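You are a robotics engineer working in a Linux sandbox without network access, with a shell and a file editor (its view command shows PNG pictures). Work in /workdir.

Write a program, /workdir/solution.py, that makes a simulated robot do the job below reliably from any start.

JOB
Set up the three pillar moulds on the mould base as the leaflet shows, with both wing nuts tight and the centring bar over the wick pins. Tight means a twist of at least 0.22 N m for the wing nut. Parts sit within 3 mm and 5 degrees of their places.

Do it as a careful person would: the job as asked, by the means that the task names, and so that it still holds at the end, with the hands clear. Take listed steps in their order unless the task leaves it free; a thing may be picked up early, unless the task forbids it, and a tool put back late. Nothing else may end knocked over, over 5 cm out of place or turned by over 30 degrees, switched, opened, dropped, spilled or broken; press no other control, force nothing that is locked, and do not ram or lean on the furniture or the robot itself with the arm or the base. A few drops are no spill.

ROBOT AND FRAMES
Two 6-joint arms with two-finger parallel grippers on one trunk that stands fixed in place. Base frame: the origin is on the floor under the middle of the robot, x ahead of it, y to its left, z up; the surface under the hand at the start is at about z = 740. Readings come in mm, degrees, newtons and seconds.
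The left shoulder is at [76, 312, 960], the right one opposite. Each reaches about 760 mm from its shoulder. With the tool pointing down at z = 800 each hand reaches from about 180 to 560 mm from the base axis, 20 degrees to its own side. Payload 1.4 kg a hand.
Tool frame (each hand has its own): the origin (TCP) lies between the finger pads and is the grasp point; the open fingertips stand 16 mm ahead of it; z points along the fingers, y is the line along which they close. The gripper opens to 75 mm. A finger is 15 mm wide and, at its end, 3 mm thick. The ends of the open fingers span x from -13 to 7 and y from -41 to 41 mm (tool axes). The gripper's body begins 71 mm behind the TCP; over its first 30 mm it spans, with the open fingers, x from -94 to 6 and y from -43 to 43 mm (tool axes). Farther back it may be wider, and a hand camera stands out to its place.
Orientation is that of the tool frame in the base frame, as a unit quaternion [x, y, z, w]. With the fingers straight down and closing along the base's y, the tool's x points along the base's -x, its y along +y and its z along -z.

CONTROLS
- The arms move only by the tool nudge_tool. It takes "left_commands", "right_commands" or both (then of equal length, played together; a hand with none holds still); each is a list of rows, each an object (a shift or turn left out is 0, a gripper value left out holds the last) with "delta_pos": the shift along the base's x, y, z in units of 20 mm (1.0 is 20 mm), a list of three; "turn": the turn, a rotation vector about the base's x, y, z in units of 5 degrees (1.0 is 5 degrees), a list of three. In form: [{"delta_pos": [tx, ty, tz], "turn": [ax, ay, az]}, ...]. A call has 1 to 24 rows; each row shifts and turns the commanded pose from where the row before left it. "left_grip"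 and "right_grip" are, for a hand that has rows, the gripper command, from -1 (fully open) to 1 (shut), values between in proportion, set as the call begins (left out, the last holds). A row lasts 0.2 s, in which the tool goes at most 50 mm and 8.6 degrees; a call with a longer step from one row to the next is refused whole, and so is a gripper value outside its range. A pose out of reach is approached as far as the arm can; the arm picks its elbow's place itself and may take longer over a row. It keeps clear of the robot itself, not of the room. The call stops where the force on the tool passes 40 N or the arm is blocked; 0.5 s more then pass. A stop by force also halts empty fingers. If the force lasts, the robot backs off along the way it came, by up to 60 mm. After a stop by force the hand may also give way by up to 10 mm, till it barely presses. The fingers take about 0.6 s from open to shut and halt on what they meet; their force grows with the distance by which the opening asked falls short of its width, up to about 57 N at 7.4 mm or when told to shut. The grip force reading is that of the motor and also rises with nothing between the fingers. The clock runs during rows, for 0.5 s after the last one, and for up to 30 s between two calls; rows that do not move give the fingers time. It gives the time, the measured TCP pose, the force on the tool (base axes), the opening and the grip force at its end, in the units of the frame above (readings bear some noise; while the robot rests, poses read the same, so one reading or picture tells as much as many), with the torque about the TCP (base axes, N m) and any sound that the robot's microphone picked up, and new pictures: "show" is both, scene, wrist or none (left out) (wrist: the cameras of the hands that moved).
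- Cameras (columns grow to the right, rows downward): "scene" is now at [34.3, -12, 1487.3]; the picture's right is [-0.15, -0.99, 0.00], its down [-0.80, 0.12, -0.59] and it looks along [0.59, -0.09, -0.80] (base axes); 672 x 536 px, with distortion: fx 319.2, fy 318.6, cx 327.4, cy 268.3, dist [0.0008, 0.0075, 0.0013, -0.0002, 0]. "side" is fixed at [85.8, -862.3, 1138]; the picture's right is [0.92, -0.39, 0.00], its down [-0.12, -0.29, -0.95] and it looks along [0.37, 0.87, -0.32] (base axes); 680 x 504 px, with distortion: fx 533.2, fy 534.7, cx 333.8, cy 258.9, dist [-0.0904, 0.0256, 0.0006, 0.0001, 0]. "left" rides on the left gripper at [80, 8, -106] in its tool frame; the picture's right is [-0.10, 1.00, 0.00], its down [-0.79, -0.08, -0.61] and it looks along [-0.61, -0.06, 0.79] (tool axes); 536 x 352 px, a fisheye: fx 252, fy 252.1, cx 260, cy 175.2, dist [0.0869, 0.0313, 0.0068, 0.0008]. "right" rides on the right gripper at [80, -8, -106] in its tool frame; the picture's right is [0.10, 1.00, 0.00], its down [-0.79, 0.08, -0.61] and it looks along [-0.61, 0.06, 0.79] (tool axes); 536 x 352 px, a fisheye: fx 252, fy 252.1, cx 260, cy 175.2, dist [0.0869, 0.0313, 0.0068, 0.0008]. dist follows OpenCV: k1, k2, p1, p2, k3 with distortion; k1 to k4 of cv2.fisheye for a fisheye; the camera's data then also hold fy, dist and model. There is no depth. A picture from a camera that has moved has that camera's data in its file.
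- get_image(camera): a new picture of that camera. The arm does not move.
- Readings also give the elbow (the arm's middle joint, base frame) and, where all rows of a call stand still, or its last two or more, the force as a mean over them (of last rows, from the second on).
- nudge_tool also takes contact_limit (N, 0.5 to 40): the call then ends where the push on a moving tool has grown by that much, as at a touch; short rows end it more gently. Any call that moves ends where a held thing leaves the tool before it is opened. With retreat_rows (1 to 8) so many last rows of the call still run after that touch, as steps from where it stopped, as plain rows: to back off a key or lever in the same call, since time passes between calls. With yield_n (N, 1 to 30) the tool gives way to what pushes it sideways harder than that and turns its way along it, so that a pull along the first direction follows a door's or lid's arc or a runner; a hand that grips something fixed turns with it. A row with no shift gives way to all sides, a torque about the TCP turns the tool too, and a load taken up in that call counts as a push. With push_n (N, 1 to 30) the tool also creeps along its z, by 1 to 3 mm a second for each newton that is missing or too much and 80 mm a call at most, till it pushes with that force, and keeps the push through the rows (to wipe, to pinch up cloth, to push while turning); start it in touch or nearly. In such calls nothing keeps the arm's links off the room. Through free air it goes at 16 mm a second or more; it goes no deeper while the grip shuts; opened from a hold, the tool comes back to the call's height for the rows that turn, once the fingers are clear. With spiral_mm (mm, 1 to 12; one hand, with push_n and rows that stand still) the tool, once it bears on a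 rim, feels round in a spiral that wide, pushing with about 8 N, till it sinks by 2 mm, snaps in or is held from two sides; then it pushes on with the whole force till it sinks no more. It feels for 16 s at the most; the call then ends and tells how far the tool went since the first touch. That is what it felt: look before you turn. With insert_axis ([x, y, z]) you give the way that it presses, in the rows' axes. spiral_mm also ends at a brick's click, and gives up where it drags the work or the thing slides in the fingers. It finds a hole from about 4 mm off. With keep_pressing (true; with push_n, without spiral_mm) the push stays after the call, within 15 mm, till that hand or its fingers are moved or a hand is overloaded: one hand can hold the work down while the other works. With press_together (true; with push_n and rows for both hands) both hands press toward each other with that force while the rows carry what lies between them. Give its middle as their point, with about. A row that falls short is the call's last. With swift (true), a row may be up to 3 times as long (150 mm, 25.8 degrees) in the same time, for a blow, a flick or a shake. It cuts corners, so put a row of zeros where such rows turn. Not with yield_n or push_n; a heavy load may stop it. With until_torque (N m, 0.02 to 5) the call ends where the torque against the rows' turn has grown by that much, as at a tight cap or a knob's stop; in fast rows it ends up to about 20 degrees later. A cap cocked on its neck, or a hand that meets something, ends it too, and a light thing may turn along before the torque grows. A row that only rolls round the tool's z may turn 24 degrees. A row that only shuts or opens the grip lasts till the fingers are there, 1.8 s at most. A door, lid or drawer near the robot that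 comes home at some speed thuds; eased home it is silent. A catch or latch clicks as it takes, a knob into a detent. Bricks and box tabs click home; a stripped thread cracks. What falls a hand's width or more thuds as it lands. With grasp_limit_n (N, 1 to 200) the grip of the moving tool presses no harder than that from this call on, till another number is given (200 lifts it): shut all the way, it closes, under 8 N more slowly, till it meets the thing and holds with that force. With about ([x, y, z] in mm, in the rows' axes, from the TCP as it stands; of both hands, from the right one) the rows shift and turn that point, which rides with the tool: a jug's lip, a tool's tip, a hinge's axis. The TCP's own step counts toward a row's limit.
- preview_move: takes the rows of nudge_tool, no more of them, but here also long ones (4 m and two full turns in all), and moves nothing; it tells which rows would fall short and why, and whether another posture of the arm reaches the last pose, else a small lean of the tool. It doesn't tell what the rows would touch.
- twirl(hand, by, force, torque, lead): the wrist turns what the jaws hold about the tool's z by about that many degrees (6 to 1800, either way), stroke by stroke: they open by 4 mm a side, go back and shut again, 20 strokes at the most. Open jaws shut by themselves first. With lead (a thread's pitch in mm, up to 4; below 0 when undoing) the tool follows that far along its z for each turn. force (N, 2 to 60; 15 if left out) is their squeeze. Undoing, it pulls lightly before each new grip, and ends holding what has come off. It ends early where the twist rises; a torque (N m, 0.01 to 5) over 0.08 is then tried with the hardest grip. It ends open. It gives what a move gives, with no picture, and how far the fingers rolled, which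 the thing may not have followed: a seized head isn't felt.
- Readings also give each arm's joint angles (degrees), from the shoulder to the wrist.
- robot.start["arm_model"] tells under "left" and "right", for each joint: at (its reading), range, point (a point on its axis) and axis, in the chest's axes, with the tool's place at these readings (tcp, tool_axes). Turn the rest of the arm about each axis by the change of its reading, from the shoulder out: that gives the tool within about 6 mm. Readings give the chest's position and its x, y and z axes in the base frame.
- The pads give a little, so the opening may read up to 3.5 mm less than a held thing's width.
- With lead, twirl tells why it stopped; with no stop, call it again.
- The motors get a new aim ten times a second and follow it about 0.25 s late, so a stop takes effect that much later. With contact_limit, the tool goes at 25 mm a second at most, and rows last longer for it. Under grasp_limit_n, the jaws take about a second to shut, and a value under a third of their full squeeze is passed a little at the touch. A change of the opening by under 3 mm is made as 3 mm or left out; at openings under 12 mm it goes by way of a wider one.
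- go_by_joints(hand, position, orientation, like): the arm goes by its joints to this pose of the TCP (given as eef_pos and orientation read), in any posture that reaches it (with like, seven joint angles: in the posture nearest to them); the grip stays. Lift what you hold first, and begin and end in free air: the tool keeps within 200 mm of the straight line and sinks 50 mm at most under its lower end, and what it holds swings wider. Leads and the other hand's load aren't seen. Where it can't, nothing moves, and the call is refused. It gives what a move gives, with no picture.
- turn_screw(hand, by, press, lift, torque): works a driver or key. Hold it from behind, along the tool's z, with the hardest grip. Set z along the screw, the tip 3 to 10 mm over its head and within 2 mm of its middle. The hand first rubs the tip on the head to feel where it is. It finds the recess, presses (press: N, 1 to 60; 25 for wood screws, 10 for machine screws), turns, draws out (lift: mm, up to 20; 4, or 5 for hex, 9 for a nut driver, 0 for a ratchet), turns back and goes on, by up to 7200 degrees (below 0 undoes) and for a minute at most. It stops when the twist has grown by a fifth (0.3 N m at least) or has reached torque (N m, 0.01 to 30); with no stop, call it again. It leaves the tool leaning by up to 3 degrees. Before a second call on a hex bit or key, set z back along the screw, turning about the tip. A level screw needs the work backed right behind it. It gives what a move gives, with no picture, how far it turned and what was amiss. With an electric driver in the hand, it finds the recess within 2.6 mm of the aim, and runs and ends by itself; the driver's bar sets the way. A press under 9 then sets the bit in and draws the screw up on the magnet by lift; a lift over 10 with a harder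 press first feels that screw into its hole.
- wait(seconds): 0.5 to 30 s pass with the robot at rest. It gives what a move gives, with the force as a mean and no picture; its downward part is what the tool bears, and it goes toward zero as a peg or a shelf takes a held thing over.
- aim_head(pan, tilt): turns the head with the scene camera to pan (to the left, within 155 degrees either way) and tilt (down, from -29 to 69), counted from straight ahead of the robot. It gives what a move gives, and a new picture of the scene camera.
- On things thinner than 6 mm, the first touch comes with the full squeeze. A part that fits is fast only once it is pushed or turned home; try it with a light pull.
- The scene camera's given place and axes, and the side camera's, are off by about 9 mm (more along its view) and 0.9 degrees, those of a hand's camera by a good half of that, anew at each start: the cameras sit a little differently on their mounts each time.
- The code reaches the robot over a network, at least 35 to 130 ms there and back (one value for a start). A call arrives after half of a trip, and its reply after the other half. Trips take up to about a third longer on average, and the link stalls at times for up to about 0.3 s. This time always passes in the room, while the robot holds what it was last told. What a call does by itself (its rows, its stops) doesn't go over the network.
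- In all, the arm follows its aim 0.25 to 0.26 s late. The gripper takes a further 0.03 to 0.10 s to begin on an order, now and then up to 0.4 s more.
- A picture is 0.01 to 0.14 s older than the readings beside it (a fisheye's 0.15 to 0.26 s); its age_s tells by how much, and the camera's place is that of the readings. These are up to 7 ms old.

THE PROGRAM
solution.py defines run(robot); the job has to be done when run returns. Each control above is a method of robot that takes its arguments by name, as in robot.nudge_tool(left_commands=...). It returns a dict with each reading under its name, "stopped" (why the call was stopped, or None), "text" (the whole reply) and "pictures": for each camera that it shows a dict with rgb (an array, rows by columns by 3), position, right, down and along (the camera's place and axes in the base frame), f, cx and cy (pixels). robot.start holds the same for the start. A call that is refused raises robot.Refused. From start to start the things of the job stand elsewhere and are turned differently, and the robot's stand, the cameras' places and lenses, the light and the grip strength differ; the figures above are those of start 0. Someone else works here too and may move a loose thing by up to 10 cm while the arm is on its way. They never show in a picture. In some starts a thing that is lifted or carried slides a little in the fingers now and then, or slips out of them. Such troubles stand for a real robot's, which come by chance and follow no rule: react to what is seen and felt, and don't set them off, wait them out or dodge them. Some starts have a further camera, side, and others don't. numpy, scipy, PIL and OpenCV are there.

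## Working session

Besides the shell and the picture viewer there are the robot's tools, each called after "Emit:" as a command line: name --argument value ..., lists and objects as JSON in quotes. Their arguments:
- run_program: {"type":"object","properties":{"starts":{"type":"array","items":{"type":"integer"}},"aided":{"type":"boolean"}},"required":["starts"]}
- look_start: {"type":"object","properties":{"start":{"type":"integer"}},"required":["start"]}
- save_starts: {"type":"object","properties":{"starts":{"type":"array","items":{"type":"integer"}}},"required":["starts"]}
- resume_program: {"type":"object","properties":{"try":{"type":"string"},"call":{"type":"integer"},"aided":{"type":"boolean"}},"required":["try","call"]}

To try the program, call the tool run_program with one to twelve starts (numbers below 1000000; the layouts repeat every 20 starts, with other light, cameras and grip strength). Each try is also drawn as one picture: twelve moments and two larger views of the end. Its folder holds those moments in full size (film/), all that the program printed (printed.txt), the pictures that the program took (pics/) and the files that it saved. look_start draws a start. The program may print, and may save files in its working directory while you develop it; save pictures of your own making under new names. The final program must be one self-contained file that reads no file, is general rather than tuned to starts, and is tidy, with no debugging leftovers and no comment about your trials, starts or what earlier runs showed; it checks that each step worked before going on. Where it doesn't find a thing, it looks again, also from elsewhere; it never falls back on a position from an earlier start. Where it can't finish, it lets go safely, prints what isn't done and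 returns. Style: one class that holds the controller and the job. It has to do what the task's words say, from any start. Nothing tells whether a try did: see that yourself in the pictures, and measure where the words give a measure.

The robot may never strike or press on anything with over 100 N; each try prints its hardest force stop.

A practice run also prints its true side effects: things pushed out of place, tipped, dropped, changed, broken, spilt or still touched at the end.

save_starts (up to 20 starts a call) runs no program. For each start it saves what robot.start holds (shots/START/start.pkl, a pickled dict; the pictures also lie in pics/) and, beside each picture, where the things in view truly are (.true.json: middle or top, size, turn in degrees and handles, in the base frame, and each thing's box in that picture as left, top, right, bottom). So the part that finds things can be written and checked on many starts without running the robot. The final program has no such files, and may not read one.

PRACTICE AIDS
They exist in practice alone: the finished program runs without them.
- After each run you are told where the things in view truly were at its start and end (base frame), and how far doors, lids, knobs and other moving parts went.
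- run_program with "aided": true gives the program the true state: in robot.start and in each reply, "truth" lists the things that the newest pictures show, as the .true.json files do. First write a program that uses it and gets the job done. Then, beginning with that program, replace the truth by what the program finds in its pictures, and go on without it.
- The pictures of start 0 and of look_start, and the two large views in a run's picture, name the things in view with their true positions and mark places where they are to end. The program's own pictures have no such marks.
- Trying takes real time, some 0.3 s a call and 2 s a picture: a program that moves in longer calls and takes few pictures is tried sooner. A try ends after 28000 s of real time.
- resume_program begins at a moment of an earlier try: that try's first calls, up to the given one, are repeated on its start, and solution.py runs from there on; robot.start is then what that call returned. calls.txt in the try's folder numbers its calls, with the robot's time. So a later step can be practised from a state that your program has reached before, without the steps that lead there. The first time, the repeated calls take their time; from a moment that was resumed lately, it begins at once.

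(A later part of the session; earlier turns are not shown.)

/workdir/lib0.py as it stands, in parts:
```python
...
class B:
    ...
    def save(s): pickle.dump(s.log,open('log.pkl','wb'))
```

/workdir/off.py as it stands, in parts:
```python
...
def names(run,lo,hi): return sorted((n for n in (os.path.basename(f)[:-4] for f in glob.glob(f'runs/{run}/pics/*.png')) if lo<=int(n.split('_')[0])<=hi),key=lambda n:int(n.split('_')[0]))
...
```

```bash
cd /workdir && cat src/ctl.py; sed -n 250,275p src/job.py
```

```text
from seek import *
#--
# The robot and its job

ERROR_SPREAD = np.array([[5, 5, 12, .8, .8, .8],  # the camera's mount
                         [.7, .7, .7, 2.5, 2, 2.5],  # the joints' zeros
                         [.1, .04, .04, .25, .3, .3],  # their sag
                         [8, 8, 3, .5, .4, .1]])  # the arm's foot
PLAY = np.array([.1, 0, 0, 0, 0, .07])
FRICTION = np.array([.11, .3, .18, .22, .22, .19])  # by how many degrees the joints lag
FINGER = np.array([(6.5, 17.5, -36), (6.5, 7.05, -11), (6.5, 2.2, 16), (6.5, 0, 16), (-7.6, 0, 16), (-20.8, 0, 0),
                   (-34.7, 0, -24)])
BACK = 45.  # how far behind a grasp the hand stops to look
TALL = BOARD + 80  # the top of a loose tube
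TIGHT = .42  # N m as the wrist reads it, with room for its friction
ASIDE = np.array([(0, 0), (0, 0), (1.8, 0), (-1.8, 0), (0, 1.4), (0, -1.4), (3.4, 0), (-3.4, 0),
                  (2, 2), (-2, 2), (-2, -2), (2, -2)])  # where a part feels for its place
Setback = RuntimeError


class Moulds:
    """The controller and the job. A step that fails raises a Setback, and is then begun again from a new look."""

    def __init__(self, robot):
        self.robot, self.now = robot, robot.start
        self.arms = self.left, self.right = [make_arm(robot.start, side) for side in ('left', 'right')]
        for arm, other in self.arms, self.arms[::-1]:
            arm.neighbour = np.array([other.points[0], put(forward(other, other.parked), -45 * X)])[:, :2]
            arm.cast = colour_cast(robot.start['pictures'][arm.side])
            arm.view = make_view(robot.start['pictures'][arm.side], arm.cast)
            arm.given = inv(reading(self.now, arm.side)) @ arm.view.T
            arm.q = np.array(self.now[arm.side + '_joint angles'])[JOINTS]
            arm.play, arm.lead = np.zeros((2, 6))
            arm.opening, arm.held, arm.sights, arm.marks = 75., None, [], []
            set_errors(arm, np.zeros((4, 6)))
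        self.chance = np.random.default_rng(0)
        self.errors, self.floor, self.changed = np.zeros(60), TABLE, True
        self.slots = [-69.5, 0, 69.5]
        self.base, self.plate, self.bar = make_base(), make_plate(), make_bar()
        self.boards = [make_board('seal board', ((80, 106), (-95, 95), (9, 31))),
                       make_board('clamp board', *[((x - 3.8, x + 3.8), (-106, 2), (9, 18)) for x in (-60.4, 60.4)])]
        self.seals = [make_seal(size) for size in SIZES]
        self.pins = [make_pin(size) for size in SIZES]
        self.tubes = [make_tube(size) for size in SIZES]
        self.nuts = [make_nut(x) for x in (-POST, POST)]
        self.parts = [*self.seals, *self.pins, *self.tubes, self.plate, *self.nuts, self.bar]
        self.landmarks = [self.base, *self.boards]
        self.furniture = [make_leaflet(), make_tray()]
        self.shelf = make_thing('shelf', None, [block((-900, -60), (350, 1200), (0, 800))])
        body = [make_thing('trunk', None, [block((-200, 150), (-500, 500), (800, 890))], T=frame())]
        body += [make_thing('shoulder', None, [drum(62, 890, 1010)], T=frame(arm.points[0] * [1, 1, 0]))
                 for arm in self.arms]
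        self.things = [*self.landmarks, *self.parts, *self.furniture, self.shelf, *body]

    # Moving

    def call(self, name, **arguments):
        """Use a control and take on its readings; gives why it was stopped, if it was."""
        self.now = getattr(self.robot, name)(**arguments)
        for arm in self.arms:
            q = np.array(self.now[arm.side + '_joint angles'])[JOINTS]
            arm.q, arm.play = q, np.clip(arm.play + arm.q - q, -PLAY, PLAY)
        return self.now['stopped'] or 'the pose is out of reach' * ('out of reach' in self.now['text'])

    def come_to_rest(self, arm):
        """Wait till the arm has stopped swinging."""
        for _ in range(20):
            before = reading(self.now, arm.side)
            self.call('wait', seconds=.5)
            if norm(gap(reading(self.now, arm.side), before)) < .6:
                break

    def pose(self, arm):
        """Where the tool truly is."""
        return carried(arm, arm.q, arm.play) @ inv(forward(arm, arm.q)) @ reading(self.now, arm.side)

    def steer(self, arm, postures, rest=2, **options):
        """Move the arm's aim through the postures; gives why it was stopped, if it was."""
        aims = [forward(arm, joints(arm, self.pose(arm)) + arm.lead)]
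        for q in postures:
            aims += list(between(aims[-1], forward(arm, q), 49, 8.5))
        steps = [gap(B, A) for A, B in zip(aims, aims[1:])] + [np.zeros(6)] * rest
        arm.lead = np.zeros(6)
        for first in range(0, len(steps), 24):
            rows = [{'delta_pos': (d[:3] / 20).tolist(), 'turn': (d[3:] / 5).tolist()} for d in steps[first:first + 24]]
            stopped = self.call('nudge_tool', **{arm.side + '_commands': rows}, **options)
            if stopped or (first + 24 >= len(steps) and arm.q[2] < 38):
                self.come_to_rest(arm)
            if arm.held:
                self.feel_hold(arm)
            if stopped:
                return stopped
        arm.lead = postures[-1] - joints(arm, self.pose(arm))

    def feel_hold(self, arm):
        """Notice a part that has left the fingers, and may then have dropped into its place, or has turned in them."""
        held, opening = arm.held, self.now[arm.side + '_opening']
        if opening < 1:
            home, arm.held = self.base.T @ held.part.home, None
            held.part.T = home if norm((self.pose(arm) @ held.T - home)[:2, 3]) < 50 else None
            raise Setback('it slipped out of the fingers')
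        if opening < held.width - 3:
            held.width = opening
            raise Setback('it has turned in the fingers')

    def follow(self, arm, path, rest=2, touch=False, pace=2.5, **options):
        """Lead the tool through the poses, allowing for the lag that friction gives each joint.

        The elbow turns by pace degrees a row at most. A stretched arm swings, so it goes slower and in a move of its
        own. With touch, the tool may bear on something and keeps its push."""
        q = joints(arm, np.r_[[self.pose(arm)], path])
        counts = abs(np.diff(q[:, 2])) / np.interp(q[1:, 2], [25, 60], [pace / 2, pace])
        q = np.concatenate([q[:1], *(np.linspace(a, b, int(n) + 2)[1:] for a, b, n in zip(q, q[1:], counts))])
        lags = [np.clip(arm.lead, -FRICTION, FRICTION)]
        for step in np.diff(q, axis=0):
            lags.append(np.clip(lags[-1] + 3 * step, -FRICTION, FRICTION))
        stretched = q[:-1, 2] < (46 if q[:, 2].min() < 36 and np.ptp(q[:, 2]) > 25 else 0)
        for leg in np.split((q + lags - lags[0] + arm.lead)[1:], 1 + np.flatnonzero(np.diff(stretched))):
            stopped = self.steer(arm, leg, rest, **options)
            short = norm((carried(arm, leg[-1]) - self.pose(arm))[:3, 3])
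            if stopped and (options or 'force' in stopped or short > 25):
                break
            stopped = None
        if not touch:
            arm.lead = np.clip(arm.lead, -FRICTION, FRICTION)
            if stopped and not options:
                raise Setback(stopped)
        return stopped

    def bear(self, arm, T, point, force, shake=0., drift=0.):
        """Aim at a pose so that the arm pushes there with a force, circling sideways so that nothing jams."""
        q = joints(arm, T)
        start, end = joints(arm, self.pose(arm)) + arm.lead, q + drift + strain(arm, q, put(T, point), force)
        way = np.array([(start + end) / 2, end])
        if shake:
            radius = np.array([.5, 1, 1, 1, 1, 1, 1, .8, .6, .3, 0])[:, None] * shake
            a = np.radians(np.arange(len(radius)) * 60)
            circle = joints(arm, frames(T[:3, 3] + radius * np.c_[np.cos(a), np.sin(a), 0 * a], T[:3, :3])) - q
            way = np.r_[way[:1], end + circle]
        return self.steer(arm, way, 1)

    def relax(self, arm):
        """Take the load off the arm where it stands."""
        self.bear(arm, self.pose(arm), np.zeros(3), np.zeros(3))

    def line(self, arm, T, step=8., **options):
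        return self.follow(arm, between(self.pose(arm), T, step, step / 2), **options)

    def settle(self, arm, T, within=1., tries=4, point=(0, 0, 0)):
        """Go to a pose near by, and make up for the joints' softness till the tool's point is there."""
        for _ in range(tries):
            at = self.pose(arm)
            if norm((put(T, point) - put(at, point)) * [1, 1, .5]) < within and norm(gap(T, at)[3:]) < 1:
                break
            self.line(arm, T)

    def back_off(self, arm, back=BACK):
        """Draw the hand back along its fingers, less far where the arm would come to its limits."""
        way = self.pose(arm) @ frames(np.outer(np.linspace(-back, -20, 6), Z), np.eye(3))
        self.line(arm, way[np.minimum(room(arm, joints(arm, way)), 0).argmax()], 10)

    def grip(self, arm, opening, force=200):
        """Set the fingers; gives the opening that they reach."""
        arm.opening = float(round(opening))
        order = {arm.side + '_commands': [{}], arm.side + '_grip': 1 - arm.opening / 37.5}
        self.call('nudge_tool', **order, grasp_limit_n=force)
        return self.now[arm.side + '_opening']

    def clearance(self, arm, poses, opening=None, skip=None, touch=False, floor=TABLE):
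        """The least distance of the hand, and of what it holds, from the things around, for each pose."""
        balls = hand_balls(arm.opening if opening is None else opening)
        if touch:
            balls = balls - np.outer(np.interp(balls[:, 2], [-15, 5], [0, 4]), [0, 0, 0, 1])
        if arm.held:
            skip = arm.held.part
            edges = put(arm.held.T, np.concatenate([s.edges[::5, :3] for s in skip.shape if s.sign > 0]))
            balls = np.r_[balls, np.insert(edges[::1 + len(edges) // 150], 3, 1, axis=1)]
        P = np.einsum('nij,mj->nmi', poses[:, :3, :3], balls[:, :3]) + poses[:, None, :3, 3]
        motor = [[*(arm.wrist + (arm.points[4] - arm.wrist) * k), 1] for k in (1, 1.7)]
        P = np.concatenate([P, (links(arm, inverse(arm, poses))[3] @ np.transpose(motor))[:, :3].swapaxes(1, 2)], 1)
        radius = np.r_[balls[:, 3], 40, 40]
        return np.minimum(self.least_gap(P, radius, skip), (P[..., 2] - radius).min(1) - np.maximum(floor, self.floor))

    def headroom(self, arm, poses, opening, skip):
        """The least distance from the tall loose parts of a hand that sinks under each pose as it moves off."""
        balls = hand_balls(opening)
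        P = np.einsum('nij,mj->nmi', poses[:, :3, :3], balls[:, :3]) + poses[:, None, :3, 3] - 10 * Z
        tall = [p for p in self.tubes + self.pins
                if p.T is not None and not p.seated and p is not skip and abs(p.T[2, 2]) > .5]
        return np.min([np.full(len(P), 99.), *((distance(p, P) - balls[:, 3]).min(1) for p in tall)], 0)

    def least_gap(self, P, radius, skip):
        """The least distance from the things for each row of balls."""
        least = (P[..., 2] - TABLE - radius).min(1)
        middle = P.mean(1)
        size = norm(P - middle[:, None], axis=2).max(1)
        for thing in self.things:
            if thing.T is not None and thing is not skip:
                near = distance(thing, middle) < size + np.minimum(least, 60) + np.max(radius)
                if near.any():
                    least[near] = np.minimum(least[near], (distance(thing, P[near]) - radius).min(1))
        return least

    def raised(self, arm, T, rise, least=2.):
        """The posture with the tool that much higher, drawn toward the shoulder as far as its reach needs."""
        inward = unit((arm.points[0] - T[:3, 3]) * [1, 1, 0])
        q = joints(arm, frames(T[:3, 3] + Z * rise + np.outer(np.arange(0, 200, 10), inward), T[:3, :3]))
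        fine = np.flatnonzero(room(arm, q) > least)
        return q[fine[0]] if len(fine) else joints(arm, T)

    def travel(self, arm, T, margin=20.):
        """Go to a pose by the lowest way that keeps clear of the things."""
        best, ends = None, [(E, min(2, room(arm, joints(arm, E)) - .1)) for E in (self.pose(arm), T)]
        for height in (0, 830, 870, 910, 950, 990, 1030, 1070):
            tops = [self.raised(arm, E, max(0, height - E[2, 3]), least) for E, least in ends]
            stations = [joints(arm, self.pose(arm)), *tops, joints(arm, T)]
            q = np.concatenate([np.linspace(a, b, 41) for a, b in zip(stations, stations[1:])])
            path = carried(arm, q)
            effort = np.maximum(norm(np.diff(path[:, :3, 3], axis=0), axis=1) / 38,
                                norm(turn_of(path[1:, :3, :3] @ path[:-1, :3, :3].swapaxes(1, 2)), axis=1) / 7)
            effort = np.r_[0, effort.cumsum()] + 1e-9 * np.arange(len(q))

            def sampled(n):
                return carried(arm, np.transpose([np.interp(np.linspace(0, effort[-1], n), effort, j) for j in q.T]))
            path = sampled(int(effort[-1] * 3) + 3)
            away = path[:, None, :3, 3] - path[[0, -1], :3, 3]
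            free = self.clearance(arm, path, floor=np.where(norm(away[..., :2], axis=2).min(1) > 80, TALL - 15, TABLE))
            away = norm(away, axis=2) * .3
            spare = (free - np.minimum(margin, (free[[0, -1]] + away - 1).min(1))).min()
            if best is None or spare > best[0]:
                best = spare, sampled(int(effort[-1]) + 2)[1:]
            if spare >= 0:
                break
        return self.follow(arm, best[1], rest=3, pace=12)

    def park(self, arm):
        self.travel(arm, carried(arm, arm.parked))

    def make_way(self, arm):
        """Get the other arm out of this one's way."""
        other = self.left if arm is self.right else self.right
        if abs(other.q[1:5] - FOLDED).max() > 10:
            self.park(other)
        return arm

    def nearest(self, point):
        """The arm that is nearest to a point, with the other out of its way."""
        return self.make_way(min(self.arms, key=lambda arm: norm(arm.points[0] - point)))

    def fold(self, arm):
        """Draw the hand in toward its shoulder, so that it swings clear of the furniture at the side."""
        self.follow(arm, carried(arm, np.linspace(arm.q, [arm.q[0], *FOLDED, arm.q[5]], 7)[1:]), rest=0, pace=12)

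    # Seeing

    def around(self, thing, T, skip=()):
        """The shapes and poses of the things that may hide a part of this one at T."""
        return [(t.shape, t.T) for t in self.things if t is not thing and t.T is not None and t.shape
                and all(t is not s for s in skip) and distance(t, T[None, :3, 3])[0] < (150 if thing.grasps else 240)]

    def refit(self, thing, views, reach, doubt, slack=.01, mates=(), **tries):
        """Find a thing near its pose; mates are things that are fixed to it."""
        others, mates = self.around(thing, thing.T, mates), [(t.shape, inv(thing.T) @ t.T) for t in mates]
        T = slide(views, thing.shape, thing.T, reach, others, mates, **tries)
        fits = [fit(views, thing.shape, S, doubt, others, prior=thing.T, slack=slack, mates=mates)
                for S in (T, thing.T)]
        return max(fits, key=lambda f: f.score - .004 * ((gap(f.T, thing.T) / doubt) ** 2).sum())

    def blind(self, arm):
        """The part of the hand's picture that the hand itself may fill."""
        hand = np.zeros(arm.view.size[::-1], np.uint8)
        finger = np.r_[FINGER, [(-70, 0, -40), (6.5, 0, -71), (6.5, 32, -60)]] + Y * self.now[arm.side + '_opening'] / 2
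        body = [(x, y, z) for x in (-94, 10) for y in (-75, 0, 75) for z in (-58, -110)]
        for points in (finger, finger * [1, -1, 1], body):
            cv2.fillConvexPoly(hand, cv2.convexHull(lens(arm.view, put(inv(arm.mount), points)).astype(np.int32)), 1)
        return cv2.dilate(hand, np.ones((9, 9)))

    def snap(self, arm):
        """A picture of the hand's camera."""
        self.come_to_rest(arm)
        v = make_view(self.robot.get_image(camera=arm.side)['pictures'][arm.side], arm.cast)
        v.T = self.pose(arm) @ arm.mount
        if arm.held:
            arm.held.part.T = self.pose(arm) @ arm.held.T
        dark = (v.smooth.max(2) < .55 * v.level) & (np.ptp(v.smooth, axis=2) < .12 * v.level)
        hand = cv2.morphologyEx(self.blind(arm) & dark, cv2.MORPH_OPEN, np.ones((3, 3)))
        v.free = 1 - cv2.dilate(hand, np.ones((7, 7)))
        return v

    def look(self, arm, at, trust=12):
        """A picture of a place; the base or the board next to it shows where the hand is, better than the joints do.

        If they differ by more than trust (mm), it is the landmark that has moved."""
        arm.foot = arm.stand
        v = self.snap(arm)
        mark = min(self.landmarks, key=lambda t: distance(t, at[None])[0])
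        riders = [p for p in self.parts if p.T is not None
                  and (p.seated if mark is self.base else distance(mark, p.T[None, :3, 3])[0] < 10)]
        mates = [p for p in riders if p.seated and p.kind in ('seal', 'plate')]

        def shift(found):
            d = gap(found.T, mark.T) * [1, 1, 0, 0, 0, 1]
            return d, norm(d * [1, 1, 0, 0, 0, 3])
        found = self.refit(mark, [v], 9, [2, 2, 2, .4, .4, .4], mates=mates)
        lost = found.score < .5 and found.seen > 400
        if lost or shift(found)[1] > trust:
            loose = self.refit(mark, [v], 75 if lost else 15, [40, 40, 2, .4, .4, 15], mates=mates,
                               turns=range(-20, 21, 5) if lost else (-3, 0, 3), level=True)
            d, size = shift(loose)
            if size > trust and loose.seen > 400 and loose.score > max(.55, found.score + (.1 if size > 15 else -.02)):
                found, motion = loose, moved(mark.T, d) @ inv(mark.T)
                for thing in mark, *riders:
                    thing.T = motion @ thing.T
                if arm.held and mark is self.base:
                    raise Setback('the base has moved')
        v.placed = found.score > .45
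        if v.placed:
            arm.foot = mark.T @ inv(found.T) @ arm.foot
        v.T = self.pose(arm) @ arm.mount
        return v

    def vantages(self, arm, target, ranges, margin):
        """Tool poses that look at a point, the most upright first."""
        azimuth = angle(Z, X, target - arm.points[0])
        side, tilt, roll, stand = spread(range(-75, 76, 25), range(0, 61, 15), range(-135, 136, 45), ranges)
        R = pointing(azimuth + side, tilt, roll)
        poses = frames(target - R[:, :, 2] * stand[:, None], R)[np.argsort(tilt + abs(roll) + abs(side), kind='stable')]
        poses = poses[(room(arm, joints(arm, poses)) > 6) & (poses[:, :3, :3] @ arm.mount[:3, 3] @ Z > 20)]
        return poses[self.clearance(arm, poses) > margin]

    def outlooks(self, arm, middle, count):
        """High tool poses that together show all the table around a point from several sides."""
        poses = np.concatenate([self.vantages(arm, middle + 90 * d, (230, 290), 40) for d in ring(1, 0, n=4)])
        eyes = poses @ arm.mount
        x, y = spread(*[np.arange(-240, 241, 40)] * 2)
        ground = np.c_[x, y, 0 * x] + middle
        C = np.einsum('nmi,nij->nmj', ground - eyes[:, None, :3, 3], eyes[:, :3, :3])
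        worth = sample(np.pad(1 - self.blind(arm)[1:-1, 1:-1], 1), lens(arm.view, C)) * np.minimum(
            350 * (eyes[:, 2, 3:] - TABLE) / (C * C).sum(2), 1)
        need, chosen = np.exp(-(x * x + y * y) / 300 ** 2), []
        for _ in range(count):
            chosen.append((worth @ need).argmax())
            need *= 1 - .6 * worth[chosen[-1]]
            worth *= np.minimum(norm(eyes[:, :3, 3] - eyes[chosen[-1], :3, 3], axis=1, keepdims=True) / 120, 1)
        return poses[sorted(chosen, key=lambda i: joints(arm, poses[i])[5])]

    def adjust(self, guesses):
        """Fit the arms' errors and the landmarks' places to all sights of them and of the fingers."""
        def misses(x):
            places = x[48:].reshape(3, 4)
            for mark, guess, d in zip(self.landmarks, guesses, places):
                mark.T = moved(guess, np.r_[d[:3], 0, 0, d[3]])
            shared = places.mean(0) * [1, 1, 0, 0]
            out = [shared / 20, ((places - shared) / [10, 10, .3, 4]).ravel()]
            for arm, errors in zip(self.arms, x[:48].reshape(2, 4, 6)):
                set_errors(arm, errors)
                out.append((errors / ERROR_SPREAD).ravel())
                if arm.sights:
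                    sights = [(s.q, s.play, s.rest, s.T, s.weight, s.mark.T) for s in arm.sights]
                    q, play, rest, seen, weight, known = map(np.array, zip(*sights))
                    miss = gap(carried(arm, q, play) @ rest @ arm.mount @ seen, known)
                    out.append((weight @ miss[..., None]).ravel())
                for m in arm.marks:
                    out.append(((lens(m.view, put(inv(arm.mount), m.P)) - m.uv) * m.normal).sum(1) * m.weight)
            return np.concatenate(out)
        self.errors = least_squares(misses, self.errors, loss='soft_l1', f_scale=2, max_nfev=7).x
        return misses(self.errors)

    def sight(self, arm, s, reach):
        """Note where a shot shows its landmark, and which way round the base fits it better."""
        v, shape = s.view, s.mark.shape
        v.T = carried(arm, s.q, s.play) @ s.rest @ arm.mount
        T = slide([v], shape, s.mark.T, reach, turns=(-4, 0, 4))
        depths = [slide([v], shape, frame((T - v.T)[:3, 3] * nearer) @ T, 9, turns=(-2, 0, 2))
                  for nearer in (-.06, -.03, .03)]

        def best(guesses):
            return best_of(fit([v], shape, T, [20] * 3 + [5] * 3, reaches=(6, 5, 3, 2, 2)) for T in guesses)
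        found, s.reversed = best([s.mark.T, T, *depths]), 0.
        if s.mark is self.base:
            other = best([found.T @ ROUND[12]])
            other.T, s.reversed = other.T @ ROUND[12], other.score - found.score
            found = other if s.reversed > 0 else found
        if found.score > .5 and found.seen > 500:
            doubt = 4 * np.linalg.inv(found.info) + np.diag([.4, .4, .4, .12, .12, .15]) ** 2
            s.T, s.weight = inv(v.T) @ found.T, np.linalg.cholesky(np.linalg.inv(doubt)).T
            arm.sights.append(s)

    def mark_fingers(self, arm, v, opening, reach):
        """Where the view shows the edges of the fingers."""
        points = FINGER + Y * (opening / 2 + .5)
        P, along = np.concatenate([
            [np.linspace(a, b, 2 * n + 1)[1::2], np.tile(unit(b - a), (n, 1))]
            for i, n in ((0, 14), (1, 10), (2, 3), (4, 9), (5, 10))
            for a, b in (points[i:i + 2], points[i:i + 2] * [1, -1, 1])], 1)
        uv = lens(v, put(inv(arm.mount), P))
        normal = unit((lens(v, put(inv(arm.mount), P + along / 10)) - uv)[:, ::-1] * [1, -1])
        edges = Bag(uv=uv, normal=normal, line=np.zeros(len(P), bool), channels=np.array([CHANNELS[None]]))
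        offset, weight = match(v, edges, reach)
        return Bag(view=v, P=P, uv=uv + normal * offset[:, None], normal=normal, weight=weight * 2 / reach)

    def round_trip(self, arm):
        """Tool poses that look at the base in postures as unlike each other as can be."""
        far = norm(self.base.T[:2, 3] - arm.points[0, :2]) > 600
        poses = self.vantages(arm, self.base.T[:3, 3] + 40 * Z, (130, 170, 220) if far else (100, 130, 170), 40)
        q = joints(arm, poses) * [2, .5, .5, 1, 1.5, .6]
        chosen = [0]
        while len(chosen) < min(10, len(q)):
            chosen.append(norm(q[:, None] - q[chosen], axis=2).min(1).argmax())
        return poses[[0] + sorted(chosen[1:], key=lambda i: q[i, 5])]

    def calibrate(self):
        """Look at the boards and the base from many postures, and learn how the arms and cameras truly sit."""
        self.floor, guesses = TALL, [mark.T for mark in self.landmarks]
        rigid = [(thing, thing.T) for thing in (*self.furniture, *self.pins) if thing.T is not None]
        for arm, board in zip(self.arms, self.boards):
            shots = []
            for mark in board, self.base:
                for T in self.outlooks(arm, board.T[:3, 3], 5) if mark is board else self.round_trip(arm):
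                    self.travel(arm, T, 35)
                    shots.append(Bag(view=self.snap(arm), mark=mark, q=arm.q, play=arm.play,
                                     rest=inv(forward(arm, arm.q)) @ reading(self.now, arm.side)))
                    self.sight(arm, shots[-1], 60 if len(arm.sights) < 2 else 36)
                    self.adjust(guesses)
                    for thing, first in rigid:
                        thing.T = frame(self.errors[48:].reshape(3, 4)[:, :3].mean(0)) @ first
            arm.sights = []
            for shot in shots:
                self.sight(arm, shot, 12)
            fingers = make_view({**self.robot.start['pictures'][arm.side],
                                 'rgb': np.percentile([s.view.rgb for s in shots], 75, axis=0).astype(np.uint8)})
            for reach in (10, 6, 4, 2, 2):
                arm.marks = [self.mark_fingers(arm, fingers, 75, reach)]
                self.adjust(guesses)
            for shot in shots:
                del shot.view
            self.park(arm)
            if len(arm.sights) < 7:
                raise Setback(f'the {arm.side} camera does not make out the base and its board')
        if sum(s.reversed for arm in self.arms for s in arm.sights) > 0:
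            self.base.T = self.base.T @ ROUND[12]
        self.slots.sort(reverse=bool(self.base.T[1, 0] > 0))
            self.lower(arm, T, -4)
            self.relax(arm)
        self.release(arm)

    def plain_spot(self, arm, T):
        """A pose near T in which the camera sees the held part's foot against the bare table."""
        shifts = [s * r + Z * h for h in (10, 50) for r in (50, 80, 110) for s in ring(1, 0, n=12)]
        poses = frames(T[:3, 3] + shifts, T[:3, :3])
        poses = poses[(room(arm, joints(arm, poses)) > 2) & (self.clearance(arm, poses) > 15)]
        if not len(poses):
            return T
        feet, eyes = (poses @ arm.held.T)[:, :3, 3], (poses @ arm.mount)[:, :3, 3]
        ground = feet + (feet - eyes) * ((TABLE - feet[:, 2]) / (feet - eyes)[:, 2])[:, None]
        behind = np.linspace(feet, ground, 8, axis=1)
        known = [t for t in self.things if t.T is not None and t is not arm.held.part]
        free = np.min([distance(t, behind).min(1) for t in known], 0)
        return poses[np.argmax(np.minimum(free, 35) - norm(poses[:, :3, 3] - T[:3, 3], axis=1) / 20)]

    def hover(self, arm, T, height):
        """Bring the held part exactly over a pose."""
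        self.settle(arm, frame(height * Z) @ T @ inv(arm.held.T), .6, 4, arm.held.T[:3, 3])

    def height(self, arm, T):
        """How far the held part is over a pose."""
        return (self.pose(arm) @ arm.held.T - T)[2, 3]
```

```bash
cd /workdir && cat > t412b.py <<'E'
from off import *
ims=[np.array(Image.open(f'runs/053_start412/pics/{n}.png').convert('RGB')) for n in names('053_start412',541,553)]
Image.fromarray(np.vstack([np.hstack(ims[:3]),np.hstack(ims[3:5]+[ims[0]*0])])).save('v/a.png')
E
python t412b.py; cat nz.py; cat runs/053_start412/printed.txt | head -30; ls runs/053_start412
```

```text
import sys,pickle,numpy as np,importlib.util
np.set_printoptions(precision=1,suppress=True,linewidth=220)
def load(run,call,src='core.py'):
    spec=importlib.util.spec_from_file_location('S',src); S=importlib.util.module_from_spec(spec); spec.loader.exec_module(S)
    st=pickle.load(open(f'runs/{run}/start.pkl','rb'))
    for p in st['pictures'].values(): p['rgb']=np.full((352,536,3),100,np.uint8)
    m=S.Moulds(S.Bag(start=st)); s=pickle.load(open(f'runs/{run}/state{call}.pkl','rb'))
    m.errors,m.changed,m.slots=s['errors'],s['changed'],s['slots']
    for t,d in zip(m.things,s['things']): vars(t).update(d)
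    for a,d in zip(m.arms,s['arms']): vars(a).update(d)
    return S,m
if __name__=='__main__':
    S,m=load('051_start317',993); nut=m.nuts[1]
    for z in 857,853,849:
        T=S.frame([*nut.T[:2,3],z]); print('z',z)
        for arm in m.arms:
            sw=m.sweeps(arm,nut,T); print(arm.side,sw.max(1))
    T=S.frame([*nut.T[:2,3],851])
    for arm in m.arms:
        way=S.screwed(T[:3,3],np.arange(0,360,10))[:,None]@T@np.array([g.T for g in nut.grasps[:12]])
        q,back=S.joints(arm,np.array([way,way@S.frame(-25*S.Z)]))
        cl=m.clearance(arm,way.reshape(-1,4,4),50,nut).reshape(36,12)
        for k in range(12):
            print(arm.side,k,'%3d'%round(np.degrees(np.arccos(-nut.grasps[k].T[2,2]))),' '.join('  R' if S.room(arm,q[i,k])<2 or S.room(arm,back[i,k])<0 else '  c' if cl[i,k]<.5 else '%3d'%min(q[i,k,2],back[i,k,2]+4) for i in range(36)))
medium tube: it is not where it was
medium tube: it is not where it was
medium tube: it is not where it was
medium tube: it is not where it was
medium tube: it is not where it was
medium tube: it is not where it was
medium tube: it is not where it was
medium tube: it is not where it was
medium tube: it is not where it was
medium tube: it is not where it was
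medium tube: the fingers did not close on it
medium tube: the fingers did not close on it
medium tube: things are not where they were
medium tube: it is not where it was
medium tube: things are not where they were
Cannot go on: the medium tube could not be set up
Not done: medium tube not in place, small tube not in place, clamp plate not in place, wing nut not in place, wing nut not in place, centring bar not in place, wing nut not tight, wing nut not tight
calls.txt
film
film.png
pics
printed.txt
solution.py
```

View /workdir/v/a.png

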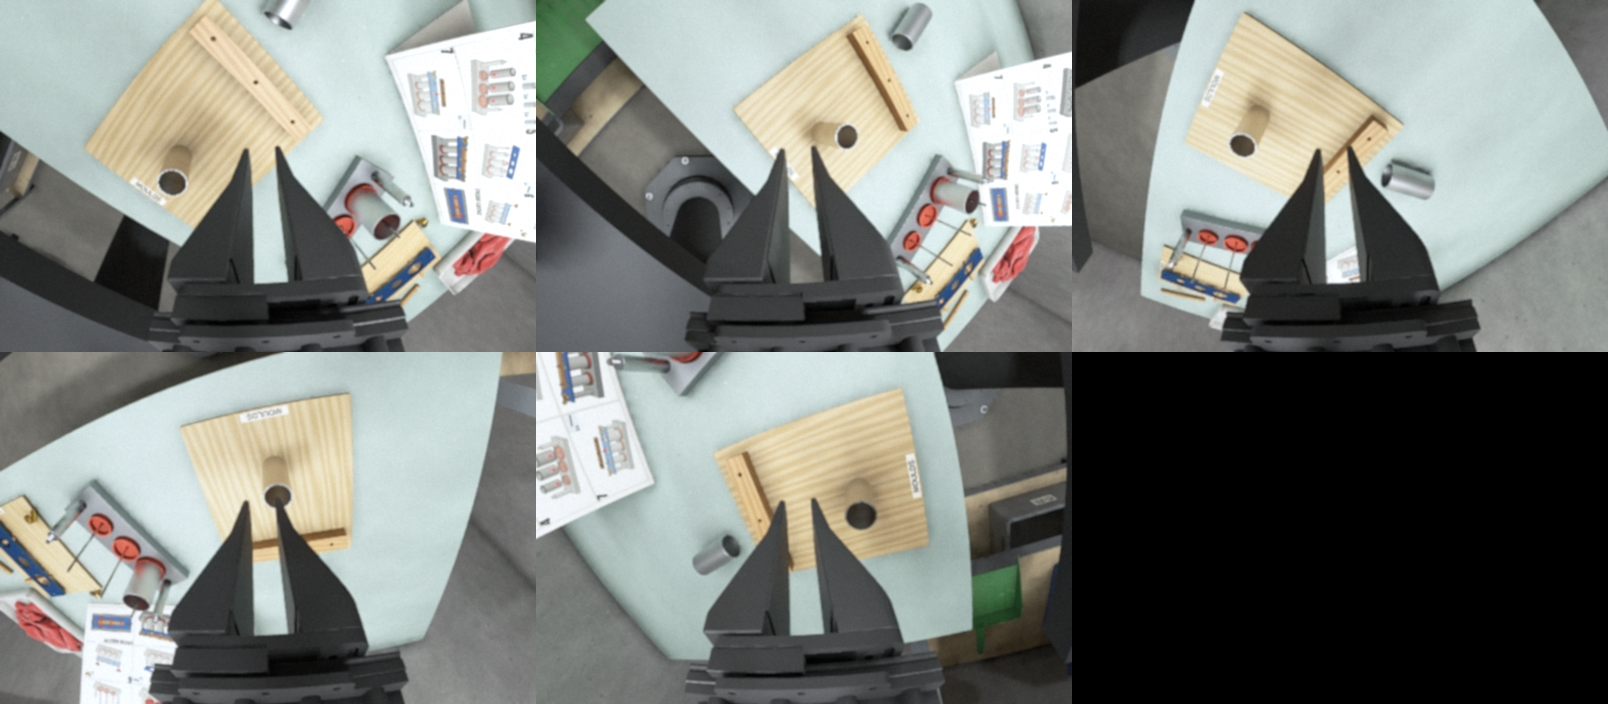

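```bash
cd /workdir && cat devtail.py; cat mk.py; for f in ts.py ts2.py ts3.py; do echo "## $f"; cat $f; done; ls runs | tr '\n' ' '; ls runs/046_start112 | head -30; df -h . | tail -1
```

```text
import pickle, base64, time as _time, traceback
np.set_printoptions(precision=1, suppress=True, linewidth=200)
LOG, FITS, PICS, BEAR, CALLS, SNAPS = [], [], [], [], [], []
_fit = fit
def fit(views, shape, T, doubt, others=(), reaches=(5, 3, 2, 2), prior=None, **k):
    k['reaches'] = reaches
    if prior is not None: k['prior'] = prior
    f = _fit(views, shape, T, doubt, others, **k)
    m = Dev.me
    name = next((t.name for t in m.things if t.shape is shape), 'tip')
    FITS.append(dict(name=name, views=[(getattr(v,'n',-1), getattr(v,'side',''), v.T) for v in views], free=[np.packbits(v.free) for v in views] if len(views)<3 else None, T0=k.get('prior', T), T1=T, T=f.T, score=f.score, seen=f.seen, doubt=doubt, k=k,
                     others=[(next((t.name for t in m.things if t.shape is s), '?'), at) for s, at in others]))
    if np.ravel(doubt)[0] != 20: LOG.append(f"   fit#{len(FITS)-1} {name} pic{[getattr(v,'n',-1) for v in views]} score {f.score:.2f} seen {f.seen:.0f} d {gap(f.T, k.get('prior', T))}")
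    return f
class Spy:
    def __init__(s, robot): s.r, s.start, s.Refused, s.n, s.last = robot, robot.start, robot.Refused, 0, None
    def __getattr__(s, name):
        def f(**k):
            r = getattr(s.r, name)(**k); s.n += 1; s.last = r
            if name != 'get_image': CALLS.append((s.n, name, k, {a: b for a, b in r.items() if a not in ('pictures', 'truth')}))
            side = k.get('hand') or k.get('camera') or ('left' if 'left_commands' in k else 'right')
            if name != 'get_image' and side in ('left', 'right'):
                LOG.append(f"{s.n} {r['time']} {name[:5]} {side[0]} n{len(k.get(side+'_commands',[]))} { {a:b for a,b in k.items() if 'commands' not in a} or ''} {np.array(r[side+'_eef_pos'])} F{np.array(r[side+'_force'])} o{r[side+'_opening']} {r['stopped'] or ''}"
                           + ''.join(' | ' + l for l in r['text'].split('\n') if not l.startswith(('time','left_','right_','chest','head pan','left joints','right joints'))))
            return r
        return f
def truth_pose(t, h):
    R = turn(Z * t['yaw'])
    if t['tilt'] > 45 and 'tube' in t['name']: R = R @ turn((X if t['tilt'] > 80 else -Y) * t['tilt'])
    return frame(t['centre'], R) @ frame(-Z * h / 2)
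def tilt_of(T): return int(np.degrees(np.arccos(np.clip(T[2, 2], -1, 1))).round())
class Dev(Moulds):
    def __init__(self, robot):
        Dev.me = self; self.truth = []; super().__init__(Spy(robot))
    def note(self, *a): LOG.append('>> ' + ' '.join(str(x) for x in a))
    def tr(self, p, L=None):
        c = middle_of(p, p.T) if p.T is not None else np.zeros(3); L = [t for t in L or self.truth or [] if t['name'].replace('mould ', '') in p.name]
        return L and (lambda t: (t['centre'], t['yaw'], t['tilt']))(min(L, key=lambda t: np.linalg.norm(t['centre'] - c)))
    def est(self, p): return None if p.T is None else (middle_of(p, p.T).round().tolist(), int(angle(Z, X, p.T[:3, 0])), tilt_of(p.T))
    def snap(self, arm):
        v = super().snap(arm); v.n, v.side = self.robot.n, arm.side; PICS.append(v.n); SNAPS.append(dict(n=v.n, side=arm.side, T=v.T, q=arm.q, play=arm.play, read=reading(self.now, arm.side), opening=self.now[arm.side + '_opening'], truth=self.robot.last.get('truth')))
        self.truth = self.robot.last.get('truth'); return v
    def look(self, arm, at, *a):
        was = [t.T for t in self.landmarks]; v = super().look(arm, at, *a)
        for t, T in zip(self.landmarks, was):
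            if t.T is not T: self.note('MOVED', t.name, gap(t.T, T), [(x['centre'], x['yaw']) for x in self.truth or [] if x['name'].endswith(t.name)])
        return v
    def survey(self, afresh):
        n = len(SNAPS); self.note('SURVEY', afresh, [p.name for p in self.parts if p.T is None]); super().survey(afresh)
        L = [t for s in SNAPS[n:] for t in s['truth'] or []]
        for p in self.parts:
            if not p.seated: self.note('  found', p.name, self.est(p), self.tr(p, L))
    def inspect(self, p):
        try: super().inspect(p)
        finally: self.note('INSPECT', p.name, self.est(p), self.tr(p))
    def check_hold(self, arm, v):
        super().check_hold(arm, v); self.note('HOLD', gap(arm.held.T, arm.held.first), self.est(arm.held.part), self.tr(arm.held.part))
    def plan(self, part):
        m = super().plan(part); self.note('PLAN', part.name, m.arm.side, 'cost %.1f' % m.cost, 'final', m.final, 'grasp', next((i for i, g in enumerate(part.grasps) if g is m.grasp), f'rough{m.grasp.width}/{m.grasp.pad[2]:.0f}'), m.start[:3, 3], m.end[:3, 3], 'tilts', 180 - tilt_of(m.start @ m.grasp.T), 180 - tilt_of(m.end @ m.grasp.T), tilt_of(m.end)); return m
    def miss(self, label, arm, T): self.note(label, gap(self.pose(arm) @ arm.held.T, T), self.now[arm.side + '_force'])
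    def hover(self, arm, T, h): super().hover(arm, T, h); self.miss('hover', arm, T)
    def lower(self, arm, T, *a): super().lower(arm, T, *a); self.miss('lower', arm, T)
    def press(self, arm, T, *a): super().press(arm, T, *a); self.miss('press', arm, T)
    def push_home(self, arm, T):
        r = super().push_home(arm, T); self.miss(f'PUSH {r}', arm, T); self.note('  is', self.tr(arm.held.part)); return r
    def thread(self, arm, T):
        r = super().thread(arm, T); self.miss(f'THREAD {r}', arm, T); return r
    def seat(self, arm, T):
        p = arm.held.part
        try: super().seat(arm, T)
        finally: self.note('SEAT', p.name, p.seated, self.est(p), self.tr(p))
    def stroke(self, nut):
        r = super().stroke(nut); self.note('STROKE', r, self.est(nut), self.tr(nut)); return r
    def tips(self, views):
        r = super().tips(views); b = next((t for t in self.truth or [] if t['name'] == 'mould base'), None); L = [t for t in self.truth or [] if t['name'] == 'wick pin']
        true = b and sorted((put(inv(frame(b['centre'], turn(Z * b['yaw']))), t['centre'])[:2].round(1).tolist(), t['tilt']) for t in L)[::-1]
        self.note('TIPS', *put(inv(self.base.T), r) - [[x, 0, 131] for x in (60, 0, -60)], 'true mid', true); return r
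    def line(self, arm, T, step=8., **k):
        r = super().line(arm, T, step, **k)
        if arm.held and arm.held.part is self.bar and step == 3: self.note('  bar', gap(self.pose(arm) @ arm.held.T, T @ arm.held.T), self.now[arm.side + '_force'], self.rel(self.bar))
        return r
    def slip_on(self, arm, T):
        r = super().slip_on(arm, T); self.miss(f'SLIP {r}', arm, T); self.note('  is', self.rel(self.bar)); return r
    def rel(self, p):
        b = next((t for t in self.robot.last.get('truth') or self.truth or [] if t['name'] == 'mould base'), None); t = self.tr(p, self.robot.last.get('truth'))
        return b and t and (put(inv(frame([*b['centre'][:2], 740], turn(Z * b['yaw']))), t[0]), t[1] - b['yaw'], t[2])
    def seat_bar(self, arm, T):
        try: super().seat_bar(arm, T)
        finally: self.note('SEAT bar', self.bar.seated, self.bar.T is not None and gap(inv(self.base.T) @ self.bar.T, self.bar.home), self.rel(self.bar))
    def persist(self, part, step, done):
        if done(): return
        def wrapped(p):
            try: step(p)
            except Setback as e: self.note('SETBACK', p.name, e, 'call', self.robot.n); raise
        super().persist(part, wrapped, done); self.mark(part.name)
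    def state(self):
        return pickle.dumps(dict(n=self.robot.n, errors=self.errors, changed=self.changed, slots=self.slots, things=[{k: v for k, v in vars(t).items() if k in ('T', 'seated', 'tight')} for t in self.things],
                                 arms=[{k: v for k, v in vars(a).items() if k not in ('marks', 'sights', 'held', 'view')} for a in self.arms]))
    def restore(self, s):
        self.robot.n, self.errors, self.changed = s['n'], s['errors'], s['changed']
        self.slots = s.get('slots', self.slots)
        for t, d in zip(self.things, s['things']): vars(t).update(d)
        for a, d in zip(self.arms, s['arms']): vars(a).update(d)
    def mark(self, label):
        self.call('wait', seconds=.5); LOG.append(f'== MARK {label} call {self.robot.n} t {self.now["time"]}'); open(f'state{self.robot.n}.pkl', 'wb').write(self.state()); open('log.txt', 'w').write('\n'.join(LOG) + '\n')
    def get_ready(self):
        if not STATES: super().get_ready(); self.mark('calibrated')
def run(robot):
    t0 = _time.time()
    if STATES:
        robot.start = {**pickle.loads(base64.b64decode(STATES['start'])), **{k: v for k, v in robot.start.items() if k != 'pictures'}}
        for p in robot.start['pictures'].values(): p['rgb'] = np.full((352, 536, 3), 100, np.uint8)
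    open('start.pkl', 'wb').write(pickle.dumps({**robot.start, 'truth': None, 'pictures': {c: {k: v for k, v in p.items() if k != 'rgb'} for c, p in robot.start['pictures'].items()}}))
    m = Dev(robot)
    if STATES: m.restore(pickle.loads(base64.b64decode(STATES['state'])))
    try:
        script(m)
    except Exception:
        print(traceback.format_exc()[-500:])
    open('log.txt', 'w').write('\n'.join(LOG) + '\n'); pickle.dump(FITS, open('fits.pkl', 'wb')); pickle.dump(CALLS, open('calls.pkl', 'wb')); pickle.dump(SNAPS, open('snaps.pkl', 'wb')); pickle.dump(PICS, open('picnums.pkl', 'wb'))
    print('calls', m.robot.n, 'real', round(_time.time() - t0), 'cpu', round(_time.process_time()))
# mk.py [script.py [run call]]
import sys,base64
def body(f):
    t=open(f).read(); return (t.split('#--\n',1)[1] if '#--\n' in t else t).strip('\n')
main='\n\n\n'.join(body('src/'+f+'.py') for f in ('vis','kin','shapes','seek','ctl'))+'\n\n'+body('src/find.py')+'\n\n'+body('src/job.py')+'\n'
open('core.py','w').write(main)
if len(sys.argv)>1:
    st='STATES = {}'
    if len(sys.argv)>2:
        b=lambda f:base64.b64encode(open(f'runs/{sys.argv[2]}/{f}.pkl','rb').read()).decode()
        st=f"STATES = dict(state='{b('state'+sys.argv[3])}', start='{b('start')}')"
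    main+='\n\n'+st+'\n'+body('devtail.py')+'\n'+body(sys.argv[1])+'\n'
open('solution.py','w').write(main)
## ts.py
import glob,re,numpy as np
rows=[]
for d in sorted(glob.glob('runs/04[0-9]_start*/log.txt')+glob.glob('runs/051_*/log.txt')):
    L=open(d).read().split('\n'); run=d[5:-8]
    for i,l in enumerate(L):
        if l.startswith('>> SEAT') and 'bar' not in l[:12]:
            name=l[8:].split(' True')[0].split(' False')[0]
            fs=[float(re.search(r'score (\S+)',x).group(1)) for x in L[i-2:i] if 'fit#' in x]
            seen=[float(re.search(r'seen (\S+)',x).group(1)) for x in L[i-2:i] if 'fit#' in x]
            if fs: rows.append((name.split()[-1],run,name,max(fs),max(seen),'True' in l,l[8:]))
for k in sorted({r[0] for r in rows}):
    R=[r for r in rows if r[0]==k]; s=np.array([r[3] for r in R if r[5]])
    print(k,len(R),np.percentile(s,[0,2,10,50,90]).round(2),'seen',np.percentile([r[4] for r in R],[0,2,10,50]))
    for r in sorted(R,key=lambda r:r[3])[:5]: print('   ',r[1],r[3],r[4],r[6])
## ts2.py
import glob,re,numpy as np
for d in sorted(glob.glob('runs/04[0-9]_start*/log.txt')+glob.glob('runs/051_*/log.txt')):
    L=[l for l in open(d).read().split('\n') if l.startswith('>>')]; run=d[5:-8]; cur=None; out=[]
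    for l in L:
        if l.startswith('>> PLAN'): cur=l if 'tube' in l and 'final True' in l else None; cur and out.append('|'+l[8])
        if cur:
            m=re.match(r'>> (lower|press) \[([^\]]*)\] \[([^\]]*)\]',l)
            if m:
                g=np.array(m.group(2).split(),float); f=np.array(m.group(3).split(','),float)
                out.append(f"{m.group(1)[0]}{g[2]:.0f}"+(f"({f[2]:.0f}N)" if m.group(1)=='lower' else ''))
            if l.startswith('>>   is') and '(' in l: out.append('t'+l.split(',')[2].split(']')[0].strip()[1:-2]+'/'+str(min(int(l.split(',')[-1][:-1]),180-int(l.split(',')[-1][:-1]))))
    print(run,' '.join(out))
## ts3.py
import glob,re,numpy as np
R=[]
for d in sorted(glob.glob('runs/04[4-9]_start*/log.txt')+glob.glob('runs/051_*/log.txt')):
    L=open(d).read().split('\n'); run=d[5:-8]; cur=None; last={}
    for l in L:
        if l.startswith('>> PLAN'): cur=l.split()[3] if ('tube' in l or 'pin' in l) and 'final True' in l else None
        if l.startswith('>> SEAT') or l.startswith('>> SETB'): cur=None
        m=re.match(r'\s+fit#\d+ (\w+) seal pic\[(\d+)\] score (\S+) seen (\S+)',l)
        if cur and m: last[m.group(2)]=max(last.get(m.group(2),(0,0,'','')),(float(m.group(3)),float(m.group(4)),cur,run+' '+m.group(2)))
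    R+=last.values()
for k in 'tube','wick':
    for lo,hi in (1,30),(30,60),(60,100),(100,999):
        r=sorted(x for x in R if x[2]==k and lo<=x[1]<hi); print(k,lo,hi,len(r),[(x[0],x[1],x[3]) for x in r[:3]])
002_start0 003_start18 003_start5 004_start5 005_start5 006_start0 007_start19 008_start1 008_start14 008_start5 008_start9 009_start12 009_start16 009_start7 009_start9 010_start12 011_start12 011_start16 011_start29 011_start7 012_start1 013_start1 014_start1 015_start1 015_start14 015_start3 016_start1 017_start1 018_start1 019_start1 020_start1 021_start1 022_start1 023_start1 024_start1 025_start1 026_start1 026_start14 026_start3 027_start1 028_start1 029_start1 030_start0 030_start10 030_start2 030_start3 030_start4 030_start5 030_start6 030_start7 030_start8 030_start9 031_start1 031_start11 031_start12 031_start13 031_start14 031_start15 031_start16 031_start17 031_start18 031_start19 032_start0 032_start1 032_start11 032_start13 032_start17 032_start2 032_start3 032_start4 032_start6 032_start8 033_start3 034_start3 035_start13 036_start10 036_start12 036_start16 036_start3 036_start5 036_start7 036_start9 037_start3 038_start12 038_start23 038_start3 039_start23 040_start16 040_start17 040_start3 040_start6 040_start7 040_start9 041_start6 042_start6 043_start6 044_start0 044_start1 044_start11 044_start15 044_start19 044_start2 045_start1 045_start13 045_start14 045_start16 045_start17 045_start18 045_start2 045_start4 045_start6 045_start8 046_start103 046_start105 046_start107 046_start109 046_start110 046_start111 046_start112 046_start13 046_start16 046_start17 046_start2 046_start6 047_start200 047_start201 047_start203 047_start204 047_start208 047_start209 047_start214 047_start215 047_start218 047_start219 048_start214 048_start218 049_start214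 050_start302 050_start305 050_start306 050_start307 050_start310 050_start311 050_start312 050_start313 050_start316 050_start317 051_start306 051_start307 051_start313 051_start317 052_start17 053_start400 053_start403 053_start406 053_start407 053_start409 053_start412 053_start413 053_start414 053_start417 053_start419 054_start412 calls.pkl
calls.txt
film
film.png
fits.pkl
log.txt
picnums.pkl
pics
printed.txt
snaps.pkl
solution.py
start.pkl
state1028.pkl
state1365.pkl
state1454.pkl
state176.pkl
state221.pkl
state304.pkl
state356.pkl
state410.pkl
state460.pkl
state505.pkl
state579.pkl
state624.pkl
state672.pkl
state770.pkl
state877.pkl
state97.pkl
/dev/vda        252G  7.4G   74G  10% /
```

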